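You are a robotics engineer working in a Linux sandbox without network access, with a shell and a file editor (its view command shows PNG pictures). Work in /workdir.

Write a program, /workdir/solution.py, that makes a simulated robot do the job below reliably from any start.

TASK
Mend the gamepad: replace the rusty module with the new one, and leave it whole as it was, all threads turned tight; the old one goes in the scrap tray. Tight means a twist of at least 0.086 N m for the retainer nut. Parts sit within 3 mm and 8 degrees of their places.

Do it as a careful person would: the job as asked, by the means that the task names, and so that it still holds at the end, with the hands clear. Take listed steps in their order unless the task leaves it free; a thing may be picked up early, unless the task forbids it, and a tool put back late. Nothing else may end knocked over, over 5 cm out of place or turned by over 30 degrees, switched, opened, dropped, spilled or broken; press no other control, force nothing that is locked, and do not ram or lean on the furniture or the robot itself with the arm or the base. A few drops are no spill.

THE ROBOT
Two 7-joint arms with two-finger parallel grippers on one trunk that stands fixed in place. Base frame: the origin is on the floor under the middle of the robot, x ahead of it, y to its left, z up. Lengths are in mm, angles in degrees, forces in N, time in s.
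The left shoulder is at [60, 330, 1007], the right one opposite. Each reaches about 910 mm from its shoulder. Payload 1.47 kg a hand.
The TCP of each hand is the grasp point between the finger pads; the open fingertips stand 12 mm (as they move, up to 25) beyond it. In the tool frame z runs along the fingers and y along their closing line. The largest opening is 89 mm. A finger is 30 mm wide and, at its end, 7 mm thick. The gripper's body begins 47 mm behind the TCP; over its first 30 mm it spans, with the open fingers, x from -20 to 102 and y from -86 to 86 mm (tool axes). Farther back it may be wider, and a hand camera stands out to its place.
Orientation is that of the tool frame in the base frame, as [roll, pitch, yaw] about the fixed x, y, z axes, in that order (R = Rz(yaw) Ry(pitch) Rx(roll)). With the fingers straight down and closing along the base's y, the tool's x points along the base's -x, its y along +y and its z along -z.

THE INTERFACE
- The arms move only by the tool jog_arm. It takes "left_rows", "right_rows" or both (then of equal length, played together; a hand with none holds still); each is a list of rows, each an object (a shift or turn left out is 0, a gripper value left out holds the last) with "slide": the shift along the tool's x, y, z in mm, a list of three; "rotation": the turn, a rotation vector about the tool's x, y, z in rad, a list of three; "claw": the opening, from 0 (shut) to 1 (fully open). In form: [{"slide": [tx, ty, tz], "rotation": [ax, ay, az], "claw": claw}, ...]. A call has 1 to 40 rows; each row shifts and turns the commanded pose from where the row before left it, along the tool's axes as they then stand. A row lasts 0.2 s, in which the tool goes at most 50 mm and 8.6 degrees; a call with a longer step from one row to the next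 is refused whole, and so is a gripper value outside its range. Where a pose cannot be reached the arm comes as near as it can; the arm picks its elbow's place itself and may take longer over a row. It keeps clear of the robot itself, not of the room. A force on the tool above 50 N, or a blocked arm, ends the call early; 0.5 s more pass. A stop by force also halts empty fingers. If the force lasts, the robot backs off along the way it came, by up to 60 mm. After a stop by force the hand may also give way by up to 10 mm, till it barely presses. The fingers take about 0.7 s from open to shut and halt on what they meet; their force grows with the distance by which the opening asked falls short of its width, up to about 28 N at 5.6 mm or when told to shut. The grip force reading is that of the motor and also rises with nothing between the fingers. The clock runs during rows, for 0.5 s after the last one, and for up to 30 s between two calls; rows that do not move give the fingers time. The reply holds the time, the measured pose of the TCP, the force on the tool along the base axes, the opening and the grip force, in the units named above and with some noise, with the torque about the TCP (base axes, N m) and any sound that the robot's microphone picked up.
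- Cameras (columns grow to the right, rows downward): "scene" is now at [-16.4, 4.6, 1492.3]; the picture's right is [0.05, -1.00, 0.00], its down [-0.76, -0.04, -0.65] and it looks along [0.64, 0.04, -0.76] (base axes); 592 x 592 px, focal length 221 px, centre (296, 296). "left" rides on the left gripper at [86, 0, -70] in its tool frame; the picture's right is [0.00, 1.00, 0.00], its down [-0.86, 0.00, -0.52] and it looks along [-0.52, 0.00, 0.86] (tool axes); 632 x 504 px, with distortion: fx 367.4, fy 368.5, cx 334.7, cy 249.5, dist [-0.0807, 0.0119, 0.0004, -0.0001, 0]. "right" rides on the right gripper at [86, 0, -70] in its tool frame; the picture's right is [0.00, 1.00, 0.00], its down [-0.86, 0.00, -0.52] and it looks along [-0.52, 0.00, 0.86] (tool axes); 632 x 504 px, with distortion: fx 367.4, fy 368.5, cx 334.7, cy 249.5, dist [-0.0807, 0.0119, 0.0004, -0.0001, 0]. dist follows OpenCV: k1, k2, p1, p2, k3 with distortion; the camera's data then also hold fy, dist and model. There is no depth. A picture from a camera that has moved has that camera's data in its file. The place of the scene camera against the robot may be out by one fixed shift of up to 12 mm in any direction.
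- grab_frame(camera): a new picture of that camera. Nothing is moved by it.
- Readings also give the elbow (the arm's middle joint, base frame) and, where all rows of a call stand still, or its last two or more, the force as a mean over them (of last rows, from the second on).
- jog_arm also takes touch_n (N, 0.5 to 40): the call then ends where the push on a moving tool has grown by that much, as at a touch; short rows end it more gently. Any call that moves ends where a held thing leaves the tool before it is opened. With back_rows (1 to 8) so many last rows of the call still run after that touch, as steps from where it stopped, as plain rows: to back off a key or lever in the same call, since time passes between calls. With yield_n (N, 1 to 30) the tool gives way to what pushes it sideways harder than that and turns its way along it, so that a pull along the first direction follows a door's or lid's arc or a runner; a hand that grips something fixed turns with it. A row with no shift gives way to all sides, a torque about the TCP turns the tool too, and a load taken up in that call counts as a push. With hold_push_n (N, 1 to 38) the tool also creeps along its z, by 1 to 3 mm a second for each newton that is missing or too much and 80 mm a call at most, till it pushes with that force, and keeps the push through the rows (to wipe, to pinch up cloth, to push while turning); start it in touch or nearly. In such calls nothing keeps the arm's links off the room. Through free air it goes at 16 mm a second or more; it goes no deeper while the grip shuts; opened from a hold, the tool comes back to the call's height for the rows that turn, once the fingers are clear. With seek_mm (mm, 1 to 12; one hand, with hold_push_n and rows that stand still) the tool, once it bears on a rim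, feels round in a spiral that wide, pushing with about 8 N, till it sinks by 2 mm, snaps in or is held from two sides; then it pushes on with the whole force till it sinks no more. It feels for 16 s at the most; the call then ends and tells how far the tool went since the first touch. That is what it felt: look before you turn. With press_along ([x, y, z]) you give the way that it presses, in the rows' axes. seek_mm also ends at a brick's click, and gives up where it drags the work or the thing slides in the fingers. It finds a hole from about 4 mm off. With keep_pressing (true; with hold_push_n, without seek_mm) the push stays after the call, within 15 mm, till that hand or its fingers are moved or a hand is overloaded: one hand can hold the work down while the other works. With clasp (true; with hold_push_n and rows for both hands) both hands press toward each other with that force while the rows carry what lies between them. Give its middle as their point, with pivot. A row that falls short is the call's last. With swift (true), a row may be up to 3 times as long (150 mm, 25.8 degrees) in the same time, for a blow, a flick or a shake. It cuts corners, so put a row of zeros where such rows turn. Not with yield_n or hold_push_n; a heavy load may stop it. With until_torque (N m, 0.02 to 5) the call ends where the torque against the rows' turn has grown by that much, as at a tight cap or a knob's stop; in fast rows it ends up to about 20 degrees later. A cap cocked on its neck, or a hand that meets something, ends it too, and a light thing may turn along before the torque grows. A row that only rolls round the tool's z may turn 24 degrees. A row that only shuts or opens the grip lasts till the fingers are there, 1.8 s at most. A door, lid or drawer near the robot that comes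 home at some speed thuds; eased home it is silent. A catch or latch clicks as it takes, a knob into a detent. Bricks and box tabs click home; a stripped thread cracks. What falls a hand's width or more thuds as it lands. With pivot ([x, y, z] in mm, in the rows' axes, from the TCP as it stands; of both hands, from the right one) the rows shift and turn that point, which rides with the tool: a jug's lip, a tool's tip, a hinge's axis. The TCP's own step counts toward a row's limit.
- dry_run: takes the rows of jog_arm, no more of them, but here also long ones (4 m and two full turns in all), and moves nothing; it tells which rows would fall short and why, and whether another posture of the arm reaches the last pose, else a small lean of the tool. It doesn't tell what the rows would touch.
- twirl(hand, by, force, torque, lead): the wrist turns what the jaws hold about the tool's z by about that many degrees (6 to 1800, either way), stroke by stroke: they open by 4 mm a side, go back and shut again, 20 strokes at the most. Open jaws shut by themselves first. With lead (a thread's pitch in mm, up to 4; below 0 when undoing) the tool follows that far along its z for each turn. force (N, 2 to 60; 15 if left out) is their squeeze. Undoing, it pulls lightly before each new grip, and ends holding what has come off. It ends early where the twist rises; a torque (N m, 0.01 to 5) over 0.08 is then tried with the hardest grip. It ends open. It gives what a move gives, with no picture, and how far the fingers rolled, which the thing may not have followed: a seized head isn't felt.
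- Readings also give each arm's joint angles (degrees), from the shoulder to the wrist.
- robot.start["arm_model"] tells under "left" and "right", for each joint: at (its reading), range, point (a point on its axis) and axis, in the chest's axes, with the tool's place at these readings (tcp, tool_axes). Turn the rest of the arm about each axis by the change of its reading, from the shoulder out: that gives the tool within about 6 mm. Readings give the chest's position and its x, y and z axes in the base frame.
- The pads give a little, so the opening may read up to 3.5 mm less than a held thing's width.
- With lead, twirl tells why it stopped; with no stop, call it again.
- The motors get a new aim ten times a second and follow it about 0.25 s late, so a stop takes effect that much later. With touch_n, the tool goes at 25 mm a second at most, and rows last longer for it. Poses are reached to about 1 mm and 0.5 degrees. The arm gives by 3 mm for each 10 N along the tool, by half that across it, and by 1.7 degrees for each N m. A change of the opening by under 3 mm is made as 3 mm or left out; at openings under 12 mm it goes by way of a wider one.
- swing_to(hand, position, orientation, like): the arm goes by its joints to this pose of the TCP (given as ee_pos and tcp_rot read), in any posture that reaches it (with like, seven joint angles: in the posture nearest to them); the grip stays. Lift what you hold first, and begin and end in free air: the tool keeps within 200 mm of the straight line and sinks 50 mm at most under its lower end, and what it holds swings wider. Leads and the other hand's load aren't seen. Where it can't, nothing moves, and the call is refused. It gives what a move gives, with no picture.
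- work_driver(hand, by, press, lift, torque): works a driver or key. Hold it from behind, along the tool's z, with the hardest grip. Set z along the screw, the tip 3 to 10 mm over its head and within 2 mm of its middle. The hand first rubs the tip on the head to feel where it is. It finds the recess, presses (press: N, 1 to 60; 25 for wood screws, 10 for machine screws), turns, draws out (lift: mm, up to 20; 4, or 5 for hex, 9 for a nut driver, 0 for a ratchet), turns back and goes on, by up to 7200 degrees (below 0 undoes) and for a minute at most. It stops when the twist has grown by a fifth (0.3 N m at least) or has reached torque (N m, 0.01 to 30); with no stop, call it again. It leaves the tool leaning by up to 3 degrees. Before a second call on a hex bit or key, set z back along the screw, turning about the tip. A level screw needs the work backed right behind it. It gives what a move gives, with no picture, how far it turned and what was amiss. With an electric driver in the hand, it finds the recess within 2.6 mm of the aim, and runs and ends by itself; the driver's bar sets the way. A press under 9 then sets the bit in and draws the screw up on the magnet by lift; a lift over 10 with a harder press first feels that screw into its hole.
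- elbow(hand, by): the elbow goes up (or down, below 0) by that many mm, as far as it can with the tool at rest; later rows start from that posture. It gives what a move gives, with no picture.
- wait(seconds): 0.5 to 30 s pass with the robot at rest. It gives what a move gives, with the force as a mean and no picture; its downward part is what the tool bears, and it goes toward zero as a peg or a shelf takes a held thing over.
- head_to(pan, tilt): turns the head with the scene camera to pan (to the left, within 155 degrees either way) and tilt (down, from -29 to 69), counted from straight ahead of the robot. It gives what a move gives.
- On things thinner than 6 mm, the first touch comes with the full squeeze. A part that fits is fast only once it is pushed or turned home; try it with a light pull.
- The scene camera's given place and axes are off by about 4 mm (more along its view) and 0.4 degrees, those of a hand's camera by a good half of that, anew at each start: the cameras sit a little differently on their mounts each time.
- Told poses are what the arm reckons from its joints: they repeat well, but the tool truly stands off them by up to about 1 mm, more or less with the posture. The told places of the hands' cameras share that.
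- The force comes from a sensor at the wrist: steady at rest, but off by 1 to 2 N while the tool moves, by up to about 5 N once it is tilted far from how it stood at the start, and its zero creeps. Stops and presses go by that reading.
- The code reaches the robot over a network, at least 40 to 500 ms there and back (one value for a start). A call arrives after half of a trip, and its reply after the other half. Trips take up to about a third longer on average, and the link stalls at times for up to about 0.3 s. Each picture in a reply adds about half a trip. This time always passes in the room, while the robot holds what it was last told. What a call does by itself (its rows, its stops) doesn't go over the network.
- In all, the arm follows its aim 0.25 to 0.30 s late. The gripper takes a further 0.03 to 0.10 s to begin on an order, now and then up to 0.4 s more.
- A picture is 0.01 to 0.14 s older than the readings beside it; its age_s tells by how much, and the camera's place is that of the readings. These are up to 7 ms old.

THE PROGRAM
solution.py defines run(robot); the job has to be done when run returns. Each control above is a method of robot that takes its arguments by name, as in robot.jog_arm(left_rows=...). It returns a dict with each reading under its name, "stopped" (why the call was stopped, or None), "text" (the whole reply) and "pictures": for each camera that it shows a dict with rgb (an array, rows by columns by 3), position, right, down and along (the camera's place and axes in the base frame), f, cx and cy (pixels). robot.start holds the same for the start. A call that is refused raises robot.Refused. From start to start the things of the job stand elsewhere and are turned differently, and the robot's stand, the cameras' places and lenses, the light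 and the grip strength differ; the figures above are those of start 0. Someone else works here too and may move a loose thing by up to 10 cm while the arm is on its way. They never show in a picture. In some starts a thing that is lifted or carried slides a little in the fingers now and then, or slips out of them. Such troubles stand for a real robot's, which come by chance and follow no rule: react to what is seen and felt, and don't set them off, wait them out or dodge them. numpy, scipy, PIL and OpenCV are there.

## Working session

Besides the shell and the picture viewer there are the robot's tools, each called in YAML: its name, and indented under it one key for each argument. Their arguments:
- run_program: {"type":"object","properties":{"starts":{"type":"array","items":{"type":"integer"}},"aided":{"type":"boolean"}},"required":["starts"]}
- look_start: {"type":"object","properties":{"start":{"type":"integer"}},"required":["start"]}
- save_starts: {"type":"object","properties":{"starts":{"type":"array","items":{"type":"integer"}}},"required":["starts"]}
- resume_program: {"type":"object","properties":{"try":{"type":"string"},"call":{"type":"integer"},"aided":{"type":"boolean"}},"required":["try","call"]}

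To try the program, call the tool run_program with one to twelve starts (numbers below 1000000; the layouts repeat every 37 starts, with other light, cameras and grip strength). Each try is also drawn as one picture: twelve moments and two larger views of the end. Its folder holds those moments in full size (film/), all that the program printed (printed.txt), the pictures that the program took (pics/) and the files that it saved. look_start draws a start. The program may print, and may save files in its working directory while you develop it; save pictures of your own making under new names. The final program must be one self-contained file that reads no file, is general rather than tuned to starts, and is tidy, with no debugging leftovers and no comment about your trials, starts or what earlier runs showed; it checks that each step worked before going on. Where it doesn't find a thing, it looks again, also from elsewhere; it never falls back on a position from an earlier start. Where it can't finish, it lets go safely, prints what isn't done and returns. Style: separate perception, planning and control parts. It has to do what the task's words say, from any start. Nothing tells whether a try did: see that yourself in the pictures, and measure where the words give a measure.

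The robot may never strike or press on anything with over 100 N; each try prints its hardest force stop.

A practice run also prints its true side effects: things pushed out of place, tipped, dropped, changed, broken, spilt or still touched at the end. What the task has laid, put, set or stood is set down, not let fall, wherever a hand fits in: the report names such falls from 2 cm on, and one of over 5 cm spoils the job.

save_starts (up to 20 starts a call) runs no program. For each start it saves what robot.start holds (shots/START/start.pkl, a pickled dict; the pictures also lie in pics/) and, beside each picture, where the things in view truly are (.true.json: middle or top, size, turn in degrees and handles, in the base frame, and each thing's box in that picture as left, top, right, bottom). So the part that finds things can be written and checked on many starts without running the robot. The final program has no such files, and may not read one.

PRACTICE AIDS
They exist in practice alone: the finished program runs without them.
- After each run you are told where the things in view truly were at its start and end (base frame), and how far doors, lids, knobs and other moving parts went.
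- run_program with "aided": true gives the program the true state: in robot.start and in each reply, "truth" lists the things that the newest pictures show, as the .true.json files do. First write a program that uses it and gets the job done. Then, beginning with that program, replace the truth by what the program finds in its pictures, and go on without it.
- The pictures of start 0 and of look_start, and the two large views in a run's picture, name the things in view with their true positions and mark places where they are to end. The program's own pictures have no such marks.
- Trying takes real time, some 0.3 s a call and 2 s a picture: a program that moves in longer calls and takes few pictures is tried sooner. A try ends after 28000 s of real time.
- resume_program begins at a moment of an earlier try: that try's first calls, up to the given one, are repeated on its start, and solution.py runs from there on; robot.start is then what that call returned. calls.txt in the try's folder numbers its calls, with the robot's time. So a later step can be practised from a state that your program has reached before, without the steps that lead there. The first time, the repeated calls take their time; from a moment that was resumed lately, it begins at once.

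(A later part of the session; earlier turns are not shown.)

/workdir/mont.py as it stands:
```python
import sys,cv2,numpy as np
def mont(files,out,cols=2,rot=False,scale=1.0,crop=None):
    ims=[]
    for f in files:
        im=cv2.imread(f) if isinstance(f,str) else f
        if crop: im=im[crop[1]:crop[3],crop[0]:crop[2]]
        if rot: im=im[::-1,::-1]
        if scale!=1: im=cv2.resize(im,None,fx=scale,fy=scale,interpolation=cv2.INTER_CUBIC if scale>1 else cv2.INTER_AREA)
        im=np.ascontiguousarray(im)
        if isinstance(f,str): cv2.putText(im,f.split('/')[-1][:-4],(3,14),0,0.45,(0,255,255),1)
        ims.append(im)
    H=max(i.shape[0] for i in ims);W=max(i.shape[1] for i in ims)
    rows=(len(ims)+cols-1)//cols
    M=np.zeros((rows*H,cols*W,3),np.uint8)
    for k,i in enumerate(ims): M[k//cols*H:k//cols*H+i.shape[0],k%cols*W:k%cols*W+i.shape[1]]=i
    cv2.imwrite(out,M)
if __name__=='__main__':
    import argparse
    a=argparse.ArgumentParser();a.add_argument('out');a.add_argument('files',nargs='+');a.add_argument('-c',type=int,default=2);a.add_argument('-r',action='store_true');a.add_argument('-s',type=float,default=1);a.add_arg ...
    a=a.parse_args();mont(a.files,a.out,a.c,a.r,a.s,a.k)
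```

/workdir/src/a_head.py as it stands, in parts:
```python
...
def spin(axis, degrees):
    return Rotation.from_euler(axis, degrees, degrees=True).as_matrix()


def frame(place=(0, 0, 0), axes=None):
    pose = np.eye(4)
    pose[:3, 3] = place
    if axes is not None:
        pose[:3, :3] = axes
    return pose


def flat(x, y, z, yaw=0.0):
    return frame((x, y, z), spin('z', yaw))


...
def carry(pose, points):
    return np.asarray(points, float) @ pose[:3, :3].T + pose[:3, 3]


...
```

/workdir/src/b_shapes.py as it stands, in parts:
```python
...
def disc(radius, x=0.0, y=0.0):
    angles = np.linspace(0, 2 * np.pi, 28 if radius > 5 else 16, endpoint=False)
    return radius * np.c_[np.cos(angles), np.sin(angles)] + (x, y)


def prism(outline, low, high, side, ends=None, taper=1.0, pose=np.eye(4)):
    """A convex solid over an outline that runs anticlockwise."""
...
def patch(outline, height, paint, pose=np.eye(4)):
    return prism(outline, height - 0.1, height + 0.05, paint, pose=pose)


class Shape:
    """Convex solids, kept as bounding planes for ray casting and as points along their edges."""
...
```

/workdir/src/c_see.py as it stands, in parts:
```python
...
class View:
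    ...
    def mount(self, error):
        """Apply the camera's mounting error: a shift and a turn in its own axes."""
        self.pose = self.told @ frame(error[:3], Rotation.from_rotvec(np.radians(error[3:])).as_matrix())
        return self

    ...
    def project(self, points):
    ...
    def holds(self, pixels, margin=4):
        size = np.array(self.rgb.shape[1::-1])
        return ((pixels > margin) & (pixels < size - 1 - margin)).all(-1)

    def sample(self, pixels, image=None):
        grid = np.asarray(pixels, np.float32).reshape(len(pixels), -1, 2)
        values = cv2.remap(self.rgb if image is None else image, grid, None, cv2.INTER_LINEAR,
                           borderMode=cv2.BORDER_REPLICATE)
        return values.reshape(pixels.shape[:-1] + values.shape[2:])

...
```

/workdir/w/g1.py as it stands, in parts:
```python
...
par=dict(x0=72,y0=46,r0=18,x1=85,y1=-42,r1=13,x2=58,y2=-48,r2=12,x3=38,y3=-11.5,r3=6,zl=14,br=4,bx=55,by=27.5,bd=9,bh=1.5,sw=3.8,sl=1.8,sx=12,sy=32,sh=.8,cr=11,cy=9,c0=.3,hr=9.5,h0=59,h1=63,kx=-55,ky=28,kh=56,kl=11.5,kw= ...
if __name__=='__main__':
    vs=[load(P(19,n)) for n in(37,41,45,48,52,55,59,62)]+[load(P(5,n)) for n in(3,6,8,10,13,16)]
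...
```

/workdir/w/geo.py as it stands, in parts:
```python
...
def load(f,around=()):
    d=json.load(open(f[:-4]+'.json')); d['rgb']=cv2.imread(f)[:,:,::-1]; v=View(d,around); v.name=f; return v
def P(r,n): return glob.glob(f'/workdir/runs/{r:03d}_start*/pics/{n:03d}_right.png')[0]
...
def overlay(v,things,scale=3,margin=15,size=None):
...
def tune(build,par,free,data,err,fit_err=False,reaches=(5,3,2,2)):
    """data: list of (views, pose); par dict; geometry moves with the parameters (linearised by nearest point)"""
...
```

View /workdir/v/a.png

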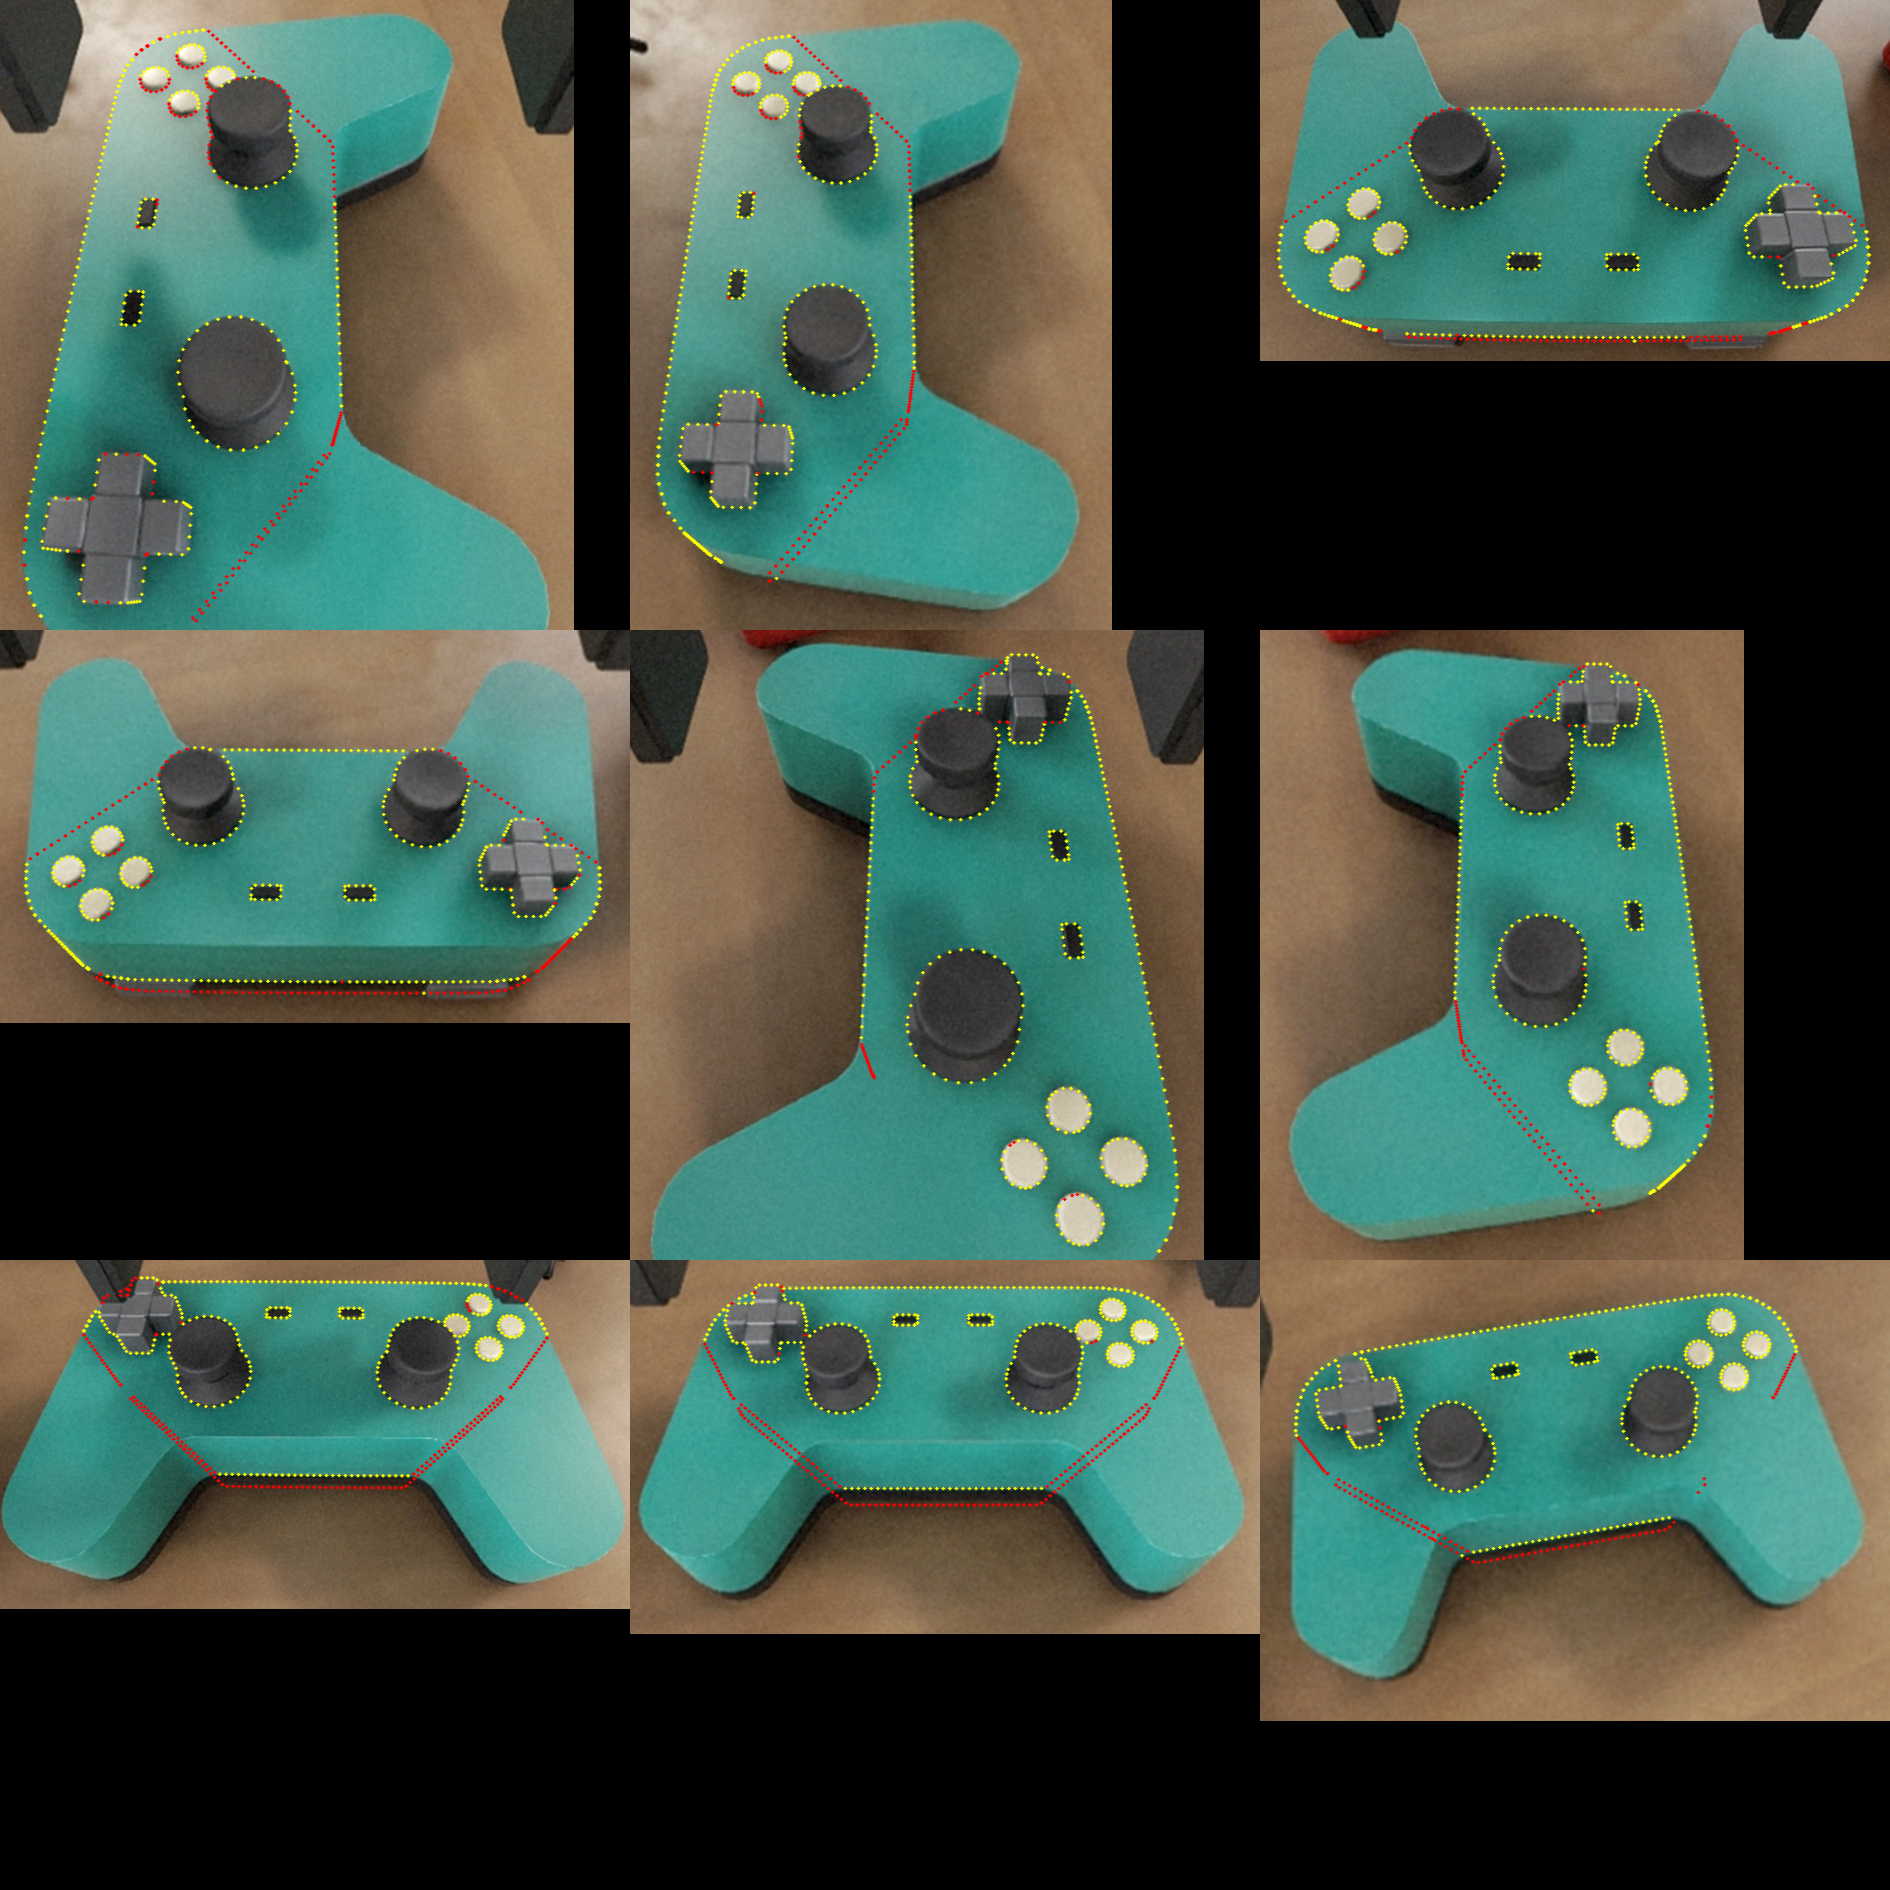

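```bash
cd /workdir/w && cat > g2.py <<'EOF'
from geo import *
par,err=json.load(open('shell.json'))
vs=[load(P(19,n)).mount(np.array(err)) for n in(37,41,45,48,52,55,59,62)]+[load(P(5,n)).mount(np.array(err)) for n in(3,16)]+[load(P(12,77)).mount(np.array(err))][:0]
T=flat(634.3,-48.6,740,-57.89)
o=np.array([(0,-11),(20,-11),(30,-11),(34,-11.2),(37,-12),(40,-14),(42,-17),(47,-26),(53,-37),(56,-41.5),(59,-44),(63,-45.5),(68,-45.5),(72,-44.5),(76,-42.5),(79.5,-39),(82,-34.5),(83,-29),(82,-20),(79,3),(76,25),(75,31),(73.5,36),(70.5,41),(66,44.5),(61,46.3),(55,47),(40,47),(0,47)],float)
t=np.gradient(o,axis=0); n=np.c_[t[:,1],-t[:,0]]; n/=np.linalg.norm(n,axis=1)[:,None]
out=[]
for p,k in zip(o,n):
    d=[]
    for s in(1,-1):
        for v in vs:
            q=carry(T,np.r_[p*[s,1],46]); nn=T[:3,:3]@np.r_[k*[s,1],0]
            if nn@(v.eye-q)>-8: continue
            off=np.arange(-4,4,.05); px=v.project(q+off[:,None]*nn)
            if not v.holds(px).all(): continue
            c=v.sample(px[None])[0]; f=ndimage.gaussian_filter1d(c@MIXES[PAINT['wood'],PAINT['teal']],8,order=1)
            if f.max()>.015: d.append(off[f.argmax()])
    print(p,len(d),np.round(np.percentile(d,[25,50,75]),2) if d else None); out.append(p+k*np.median(d))
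print(np.round(out,1).tolist())
EOF
python3 g2.py
cat > g3.py <<'EOF'
from geo import *
par,err=json.load(open('shell.json'))
def ortho(v,T,z,hx,hy,res,c=(0,0)):
    X,Y=np.meshgrid(np.arange(-hx,hx+1e-6,res)+c[0],np.arange(hy,-hy-1e-6,-res)+c[1]); im=v.sample(v.project(carry(T,np.stack([X,Y,0*X+z],-1))))
    im=np.ascontiguousarray((255*(im/255)**.6).astype(np.uint8)[:,:,::-1])
    for x in range(-90,91,10):
        for y in range(-60,61,10): cv2.drawMarker(im,(int(round((x-c[0]+hx)/res)),int(round((hy-y+c[1])/res))),(0,255,255) if x and y else (0,0,255),0,5,1)
    return im
T=flat(634.3,-49.3,740,-59)
mont([ortho(load(P(r,n)).mount(np.array(err)),T,14,94,60,.2) for r,n in((12,114),(12,117),(12,120),(16,219),(17,233),(16,196))],'/workdir/v/a.png',2)
EOF
python3 g3.py
```

```text
[  0. -11.] 8 [-0.15 -0.05  0.07]
[ 20. -11.] 7 [-0.13 -0.05  0.1 ]
[ 30. -11.] 6 [-0.04  0.05  0.14]
[ 34.  -11.2] 4 [0.07 0.12 0.15]
[ 37. -12.] 6 [0.21 0.3  0.39]
[ 40. -14.] 7 [0.6  0.7  0.75]
[ 42. -17.] 6 [0.55 0.62 0.74]
[ 47. -26.] 5 [0.55 0.6  0.75]
[ 53. -37.] 5 [0.55 0.55 0.65]
[ 56.  -41.5] 6 [0.35 0.4  0.49]
[ 59. -44.] 5 [0.05 0.05 0.25]
[ 63.  -45.5] 8 [-0.1   0.02  0.05]
[ 68.  -45.5] 8 [-0.06  0.02  0.06]
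[ 72.  -44.5] 7 [-0.4 -0.3 -0.2]
[ 76.  -42.5] 8 [-0.6  -0.55 -0.46]
[ 79.5 -39. ] 10 [-0.3  -0.13  0.12]
[ 82.  -34.5] 8 [0.04 0.27 0.44]
[ 83. -29.] 10 [0.17 0.45 0.54]
[ 82. -20.] 12 [0.3  0.45 0.59]
[79.  3.] 9 [-0.05  0.05  0.2 ]
[76. 25.] 8 [-0.15 -0.03  0.11]
[75. 31.] 8 [-0.11 -0.08  0.09]
[73.5 36. ] 8 [-0.46 -0.33 -0.2 ]
[70.5 41. ] 6 [-0.78 -0.68 -0.61]
[66.  44.5] 10 [-0.59 -0.5  -0.46]
[61.  46.3] 6 [-0.19 -0.13 -0.1 ]
[55. 47.] 6 [-0.13 -0.03  0.04]
[40. 47.] 9 [-0.1  -0.05 -0.05]
[ 0. 47.] 8 [-0.13 -0.05  0.02]
[[0.0, -10.9], [20.0, -10.9], [30.0, -11.0], [34.0, -11.3], [36.9, -12.3], [39.5, -14.5], [41.5, -17.3], [46.5, -26.3], [52.5, -37.3], [55.7, -41.8], [59.0, -44.0], [63.0, -45.5], [68.0, -45.5], [71.9, -44.2], [75.7, -42.1], [79.4, -38.9], [82.3, -34.6], [83.4, -29.0], [82.4, -19.9], [79.0, 3.0], [76.0, 25.0], [74.9, 31.0], [73.2, 35.9], [70.0, 40.6], [65.8, 44.1], [61.0, 46.2], [55.0, 47.0], [40.0, 46.9], [0.0, 46.9]]
```

View /workdir/v/a.png

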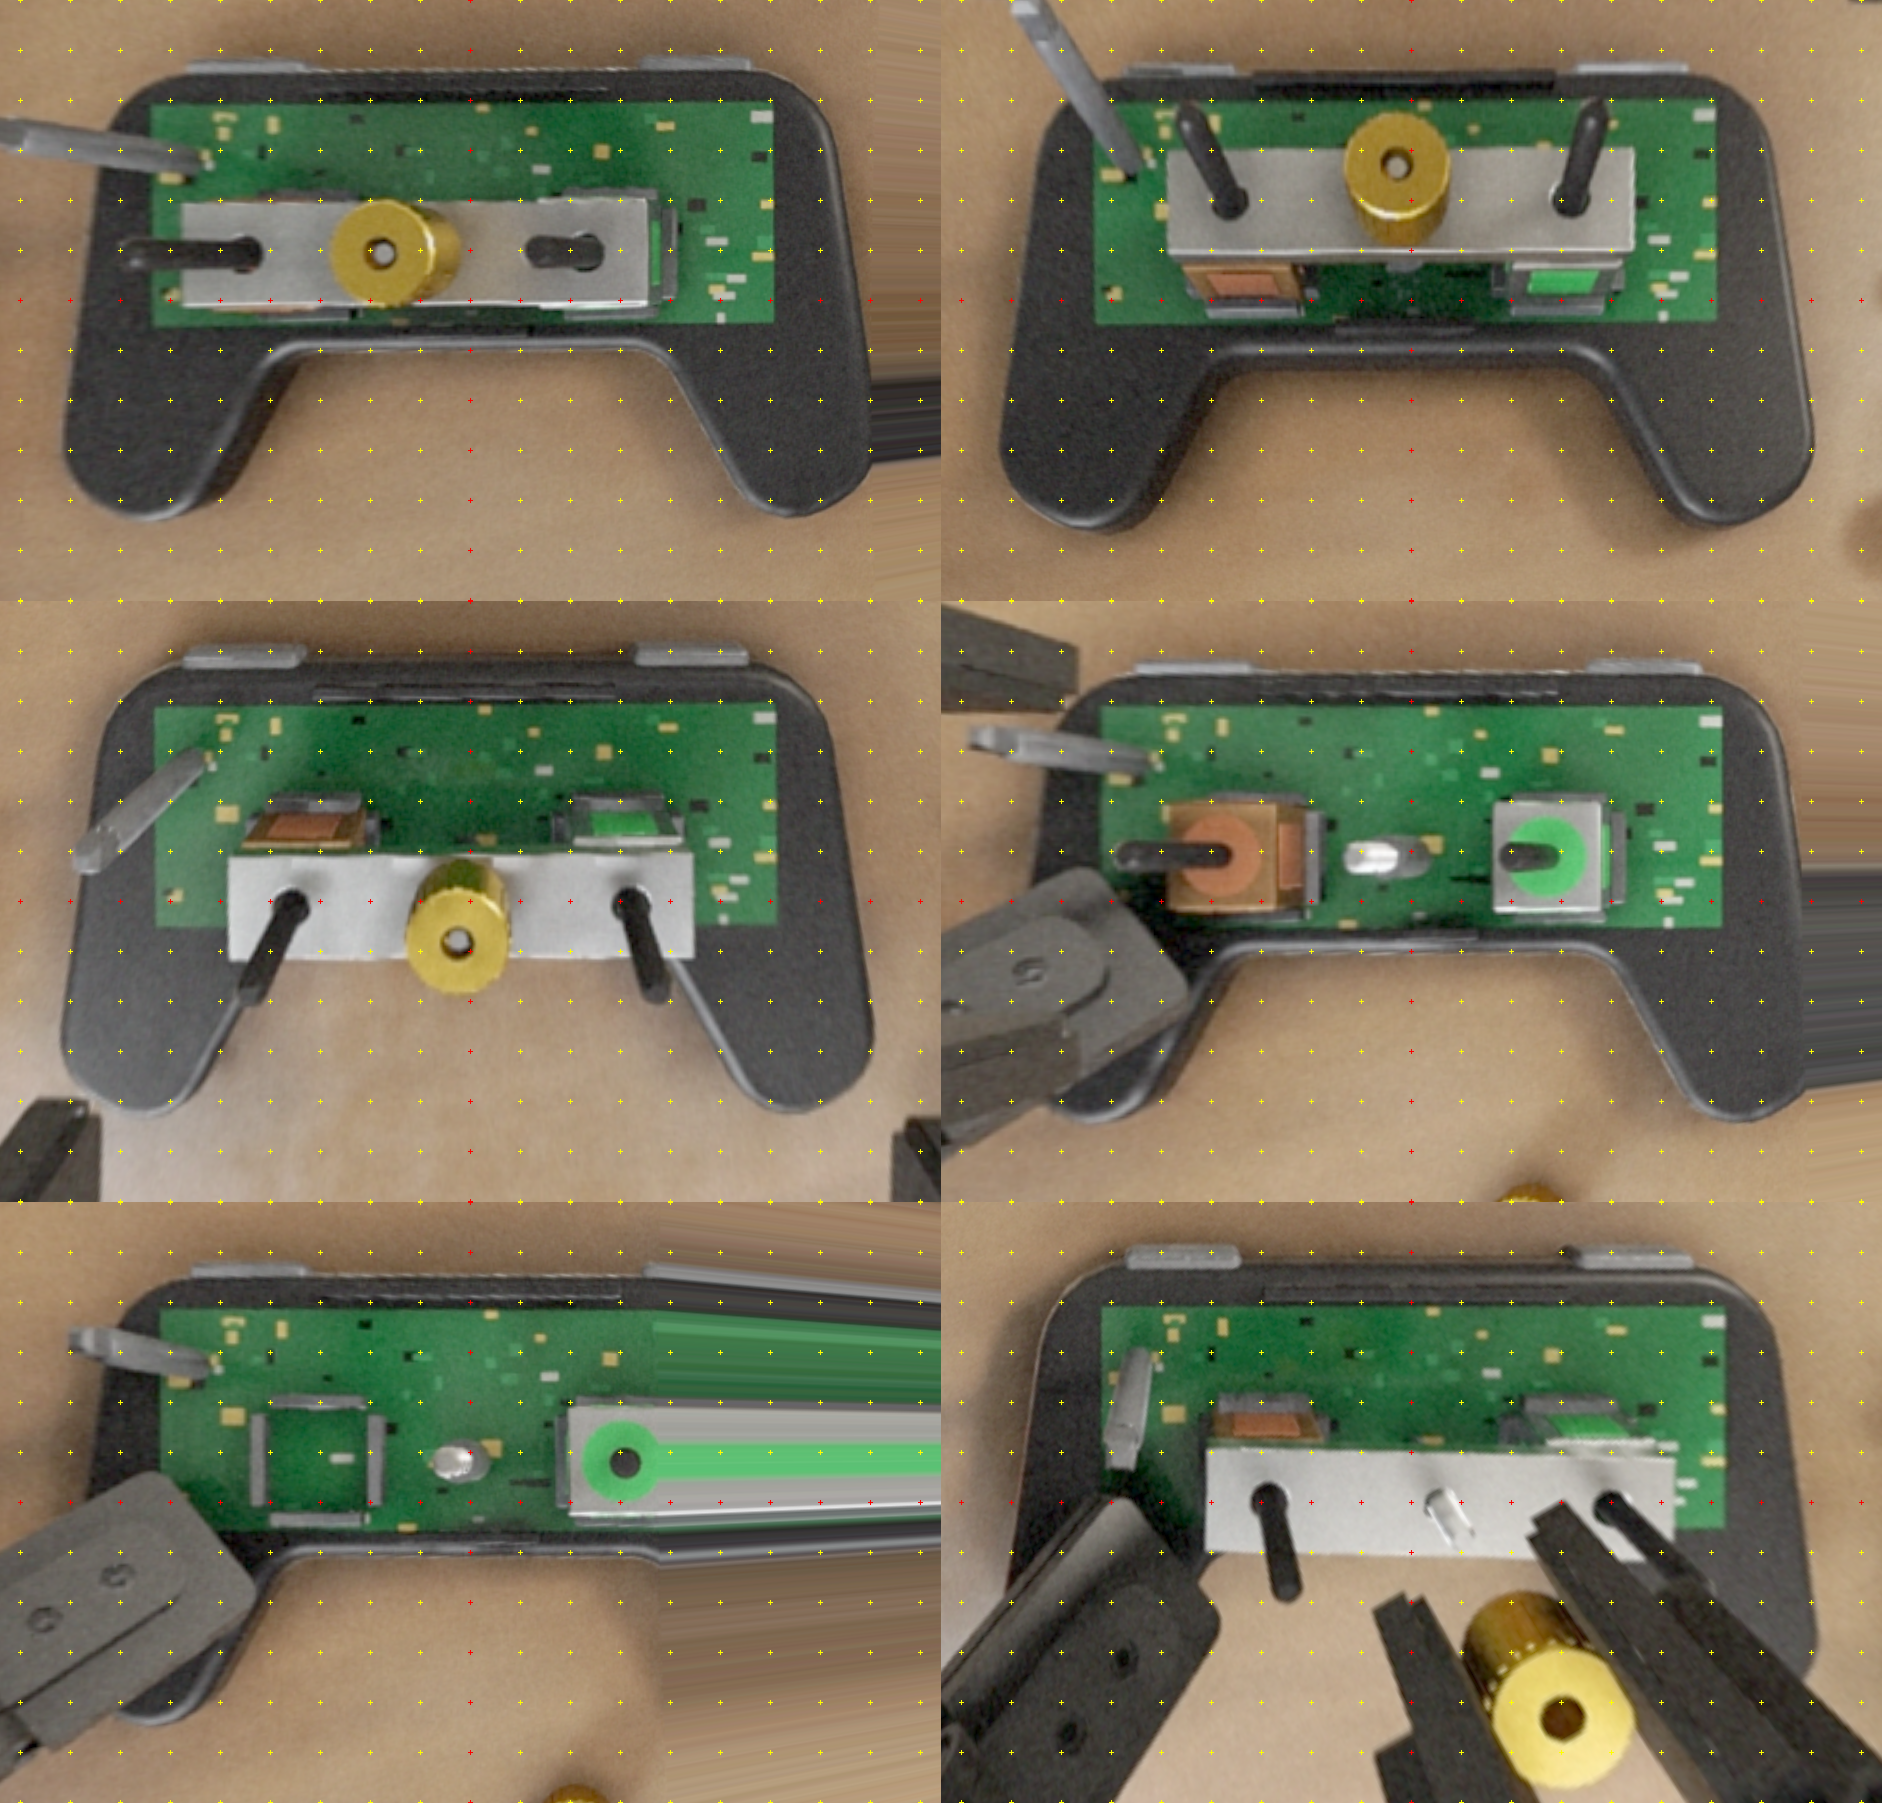

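```bash
cd /workdir/w && cat > g4.py <<'EOF'
from geo import *
_,err=json.load(open('shell.json'))
HALF=np.array([(31,-11),(35,-11.5),(38,-13),(41,-16.5),(52.5,-37.3),(55.5,-41.6),(59,-44.1),(63,-45.5),(67.5,-45.5),(72,-44.3),(75.7,-42.1),(79.4,-38.9),(82.3,-34.4),(83.4,-29),(82.5,-20),(75.9,25.5),(74.9,31),(73.2,35.9),(70,40.6),(65.8,44.1),(61,46.2),(55,47)])
def pieces(inset=0):
    o=np.vstack([HALF,HALF[::-1]*[-1,1]]); t=np.roll(o,-1,0)-o; t/=np.linalg.norm(t,axis=1)[:,None]; t+=np.roll(t,1,0); t/=np.linalg.norm(t,axis=1)[:,None]
    h=(o-inset*np.c_[t[:,1],-t[:,0]])[:len(HALF)]; mir=lambda a:a[::-1]*[-1,1]
    mid=np.vstack([h[:1],h[-1:],mir(h[-1:]),mir(h[:1])]); fil=np.vstack([h[:2],h[-1:]]); fil2=np.vstack([h[1:3],h[-1:]]); fil3=np.vstack([h[2:4],h[-1:]])
    return [mid]+[f(a) for a in(h[3:],fil,fil2,fil3) for f in(lambda a:a,mir)]
def module(p,x,y,z,rust=False):
    c='rust' if rust else 'green'; T=flat(x,y,z)
    S=[prism(box(p['mw'],p['mw']),0,p['mh'],'unsure' if rust else 'mirror','rust' if rust else 'steel',pose=T),patch(disc(p['md']),p['mh'],c,T),prism(disc(p['sr']),p['mh'],p['s1'],'black',pose=T),prism(disc(p['sr']),p['s1'],40,'black',taper=.5,pose=T)]
    S+=[patch(box(p['pw'],p['ph'],0,p['pz']),p['mw'],c,T@frame(axes=spin('z',a)@spin('x',90))) for a in(0,90,180,270)]
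    return S
def body(p,bar=True,nut=True,left=True):
    S=[prism(o,p['b0'],p['b1'],'black') for o in pieces(p['in'])]+[prism(box(p['px'],p['py'],0,p['pc']),p['b1'],p['pt'],'unsure','board')]
    S+=[prism(box(12,2.5,s*45,46),4,12,'unsure') for s in(1,-1)]
    S+=[prism(box(30,1,0,42),14,p['rib'],'black'),prism(box(14,1,0,-6.5),14,p['rib'],'black')]
    S+=[prism(disc(3,-55,28),14,52,'unsure'),prism(disc(3.6,0,9),14,27,'unsure'),prism(disc(2.6,0,9),27,40,'unsure')]
    S+=module(p,30,p['my'],14)+(module(p,-30,p['my'],14,True) if left else [])
    S+=[prism(box(p['wl'],p['wt'],0,p['wo']),14,p['wh'],'grey',pose=flat(s*30,p['my'],0,a)) for s in(1,-1) for a in(0,90,180,270)]
    if bar: S+=[prism(box(p['bl'],p['bw'],0,p['my']),28,p['bt'],'unsure','steel')]
    if nut: S+=[prism(disc(p['nr'],0,p['my']),32,p['nh'],'unsure','brass'),patch(disc(2.6,0,p['my']),p['nh'],'unsure')]
    return Shape(S,2.1237)
par={'in':2.,'b0':3.,'b1':11.,'px':62,'py':22,'pc':17,'pt':14.2,'rib':17,'mw':10,'mh':14,'md':7.5,'sr':2.5,'s1':37.5,'pw':6,'ph':3.5,'pz':7.5,'my':9,'wl':9,'wt':1.2,'wo':11.6,'wh':17.5,'bl':41,'bw':9,'bt':32,'nr':8.5,'nh':42}
if __name__=='__main__':
    vs=[load(P(12,n)) for n in(112,114,117,120)]
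    par,err,data=tune(body,par,['in','b0','b1','px','py','pc','pt','sr','s1','bl','bw','bt','nr','nh','pw','ph','pz'],[(vs,flat(634.3,-49.3,740,-59))],err,False,(6,4,3,2,2))
    ims=[overlay(v,[(body(par),data[0][1])],size=630) for v in vs]
    b2=lambda p:body(p,False,False); vs=[load(P(16,219)),load(P(16,227))]
    par,err,data=tune(b2,par,['mw','mh','md','wl','wt','wo','wh','my'],[(vs,flat(634.3,-49.3,740,-59))],err,False,(6,4,3,2,2))
    ims+=[overlay(vs[0],[(b2(par),data[0][1])],size=630)]
    b3=lambda p:body(p,False,False,False); vs=[load(P(17,233))]
    par,err,data=tune(b3,par,['wl','wt','wo','wh'],[(vs,data[0][1])],err,False,(6,4,3,2,2))
    ims+=[overlay(vs[0],[(b3(par),data[0][1])],size=630)]
    mont(ims,'/workdir/v/a.png',3)
EOF
time python3 g4.py
```

```text
{'in': 0.62, 'b0': 2.87, 'b1': 12.18, 'px': 61.95, 'py': 21.99, 'pc': 16.98, 'pt': 14.67, 'sr': 2.49, 's1': 38.7, 'bl': 41.1, 'bw': 9.25, 'bt': 31.83, 'nr': 8.81, 'nh': 41.27, 'pw': 6.08, 'ph': 5.53, 'pz': 9.12} err [-0.99, 0.82, -1.66, -0.11, 0.19, -0.33]
   012 112 515 0.91 rms 0.38 own fit [-0.05  0.19] [634.  -48.2 740. ] -58.65
   012 114 507 0.88 rms 0.39 own fit [-0.07 -0.04] [634.  -48.2 740. ] -58.65
   012 117 459 0.82 rms 0.39 own fit [0.05 0.13] [634.  -48.2 740. ] -58.65
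   012 120 366 0.78 rms 0.51 own fit [ 0.22 -0.14] [634.  -48.2 740. ] -58.65
{'mw': 9.91, 'mh': 14.82, 'md': 7.41, 'wl': 8.88, 'wt': 0.84, 'wo': 11.86, 'wh': 18.25, 'my': 9.04} err [-0.99, 0.82, -1.66, -0.11, 0.19, -0.33]
   016 219 648 0.8 rms 0.42 own fit [ 0.11 -0.06] [634.2 -49.5 740. ] -58.99
   016 227 593 0.6 rms 0.4 own fit [-0.09  0.05] [634.2 -49.5 740. ] -58.99
{'wl': 8.95, 'wt': 1.32, 'wo': 11.53, 'wh': 16.96} err [-0.99, 0.82, -1.66, -0.11, 0.19, -0.33]
   017 233 415 0.86 rms 0.36 own fit [0. 0.] [633.8 -49.7 740. ] -59.11
real	0m9.976s
user	0m14.357s
sys	0m0.900s
```

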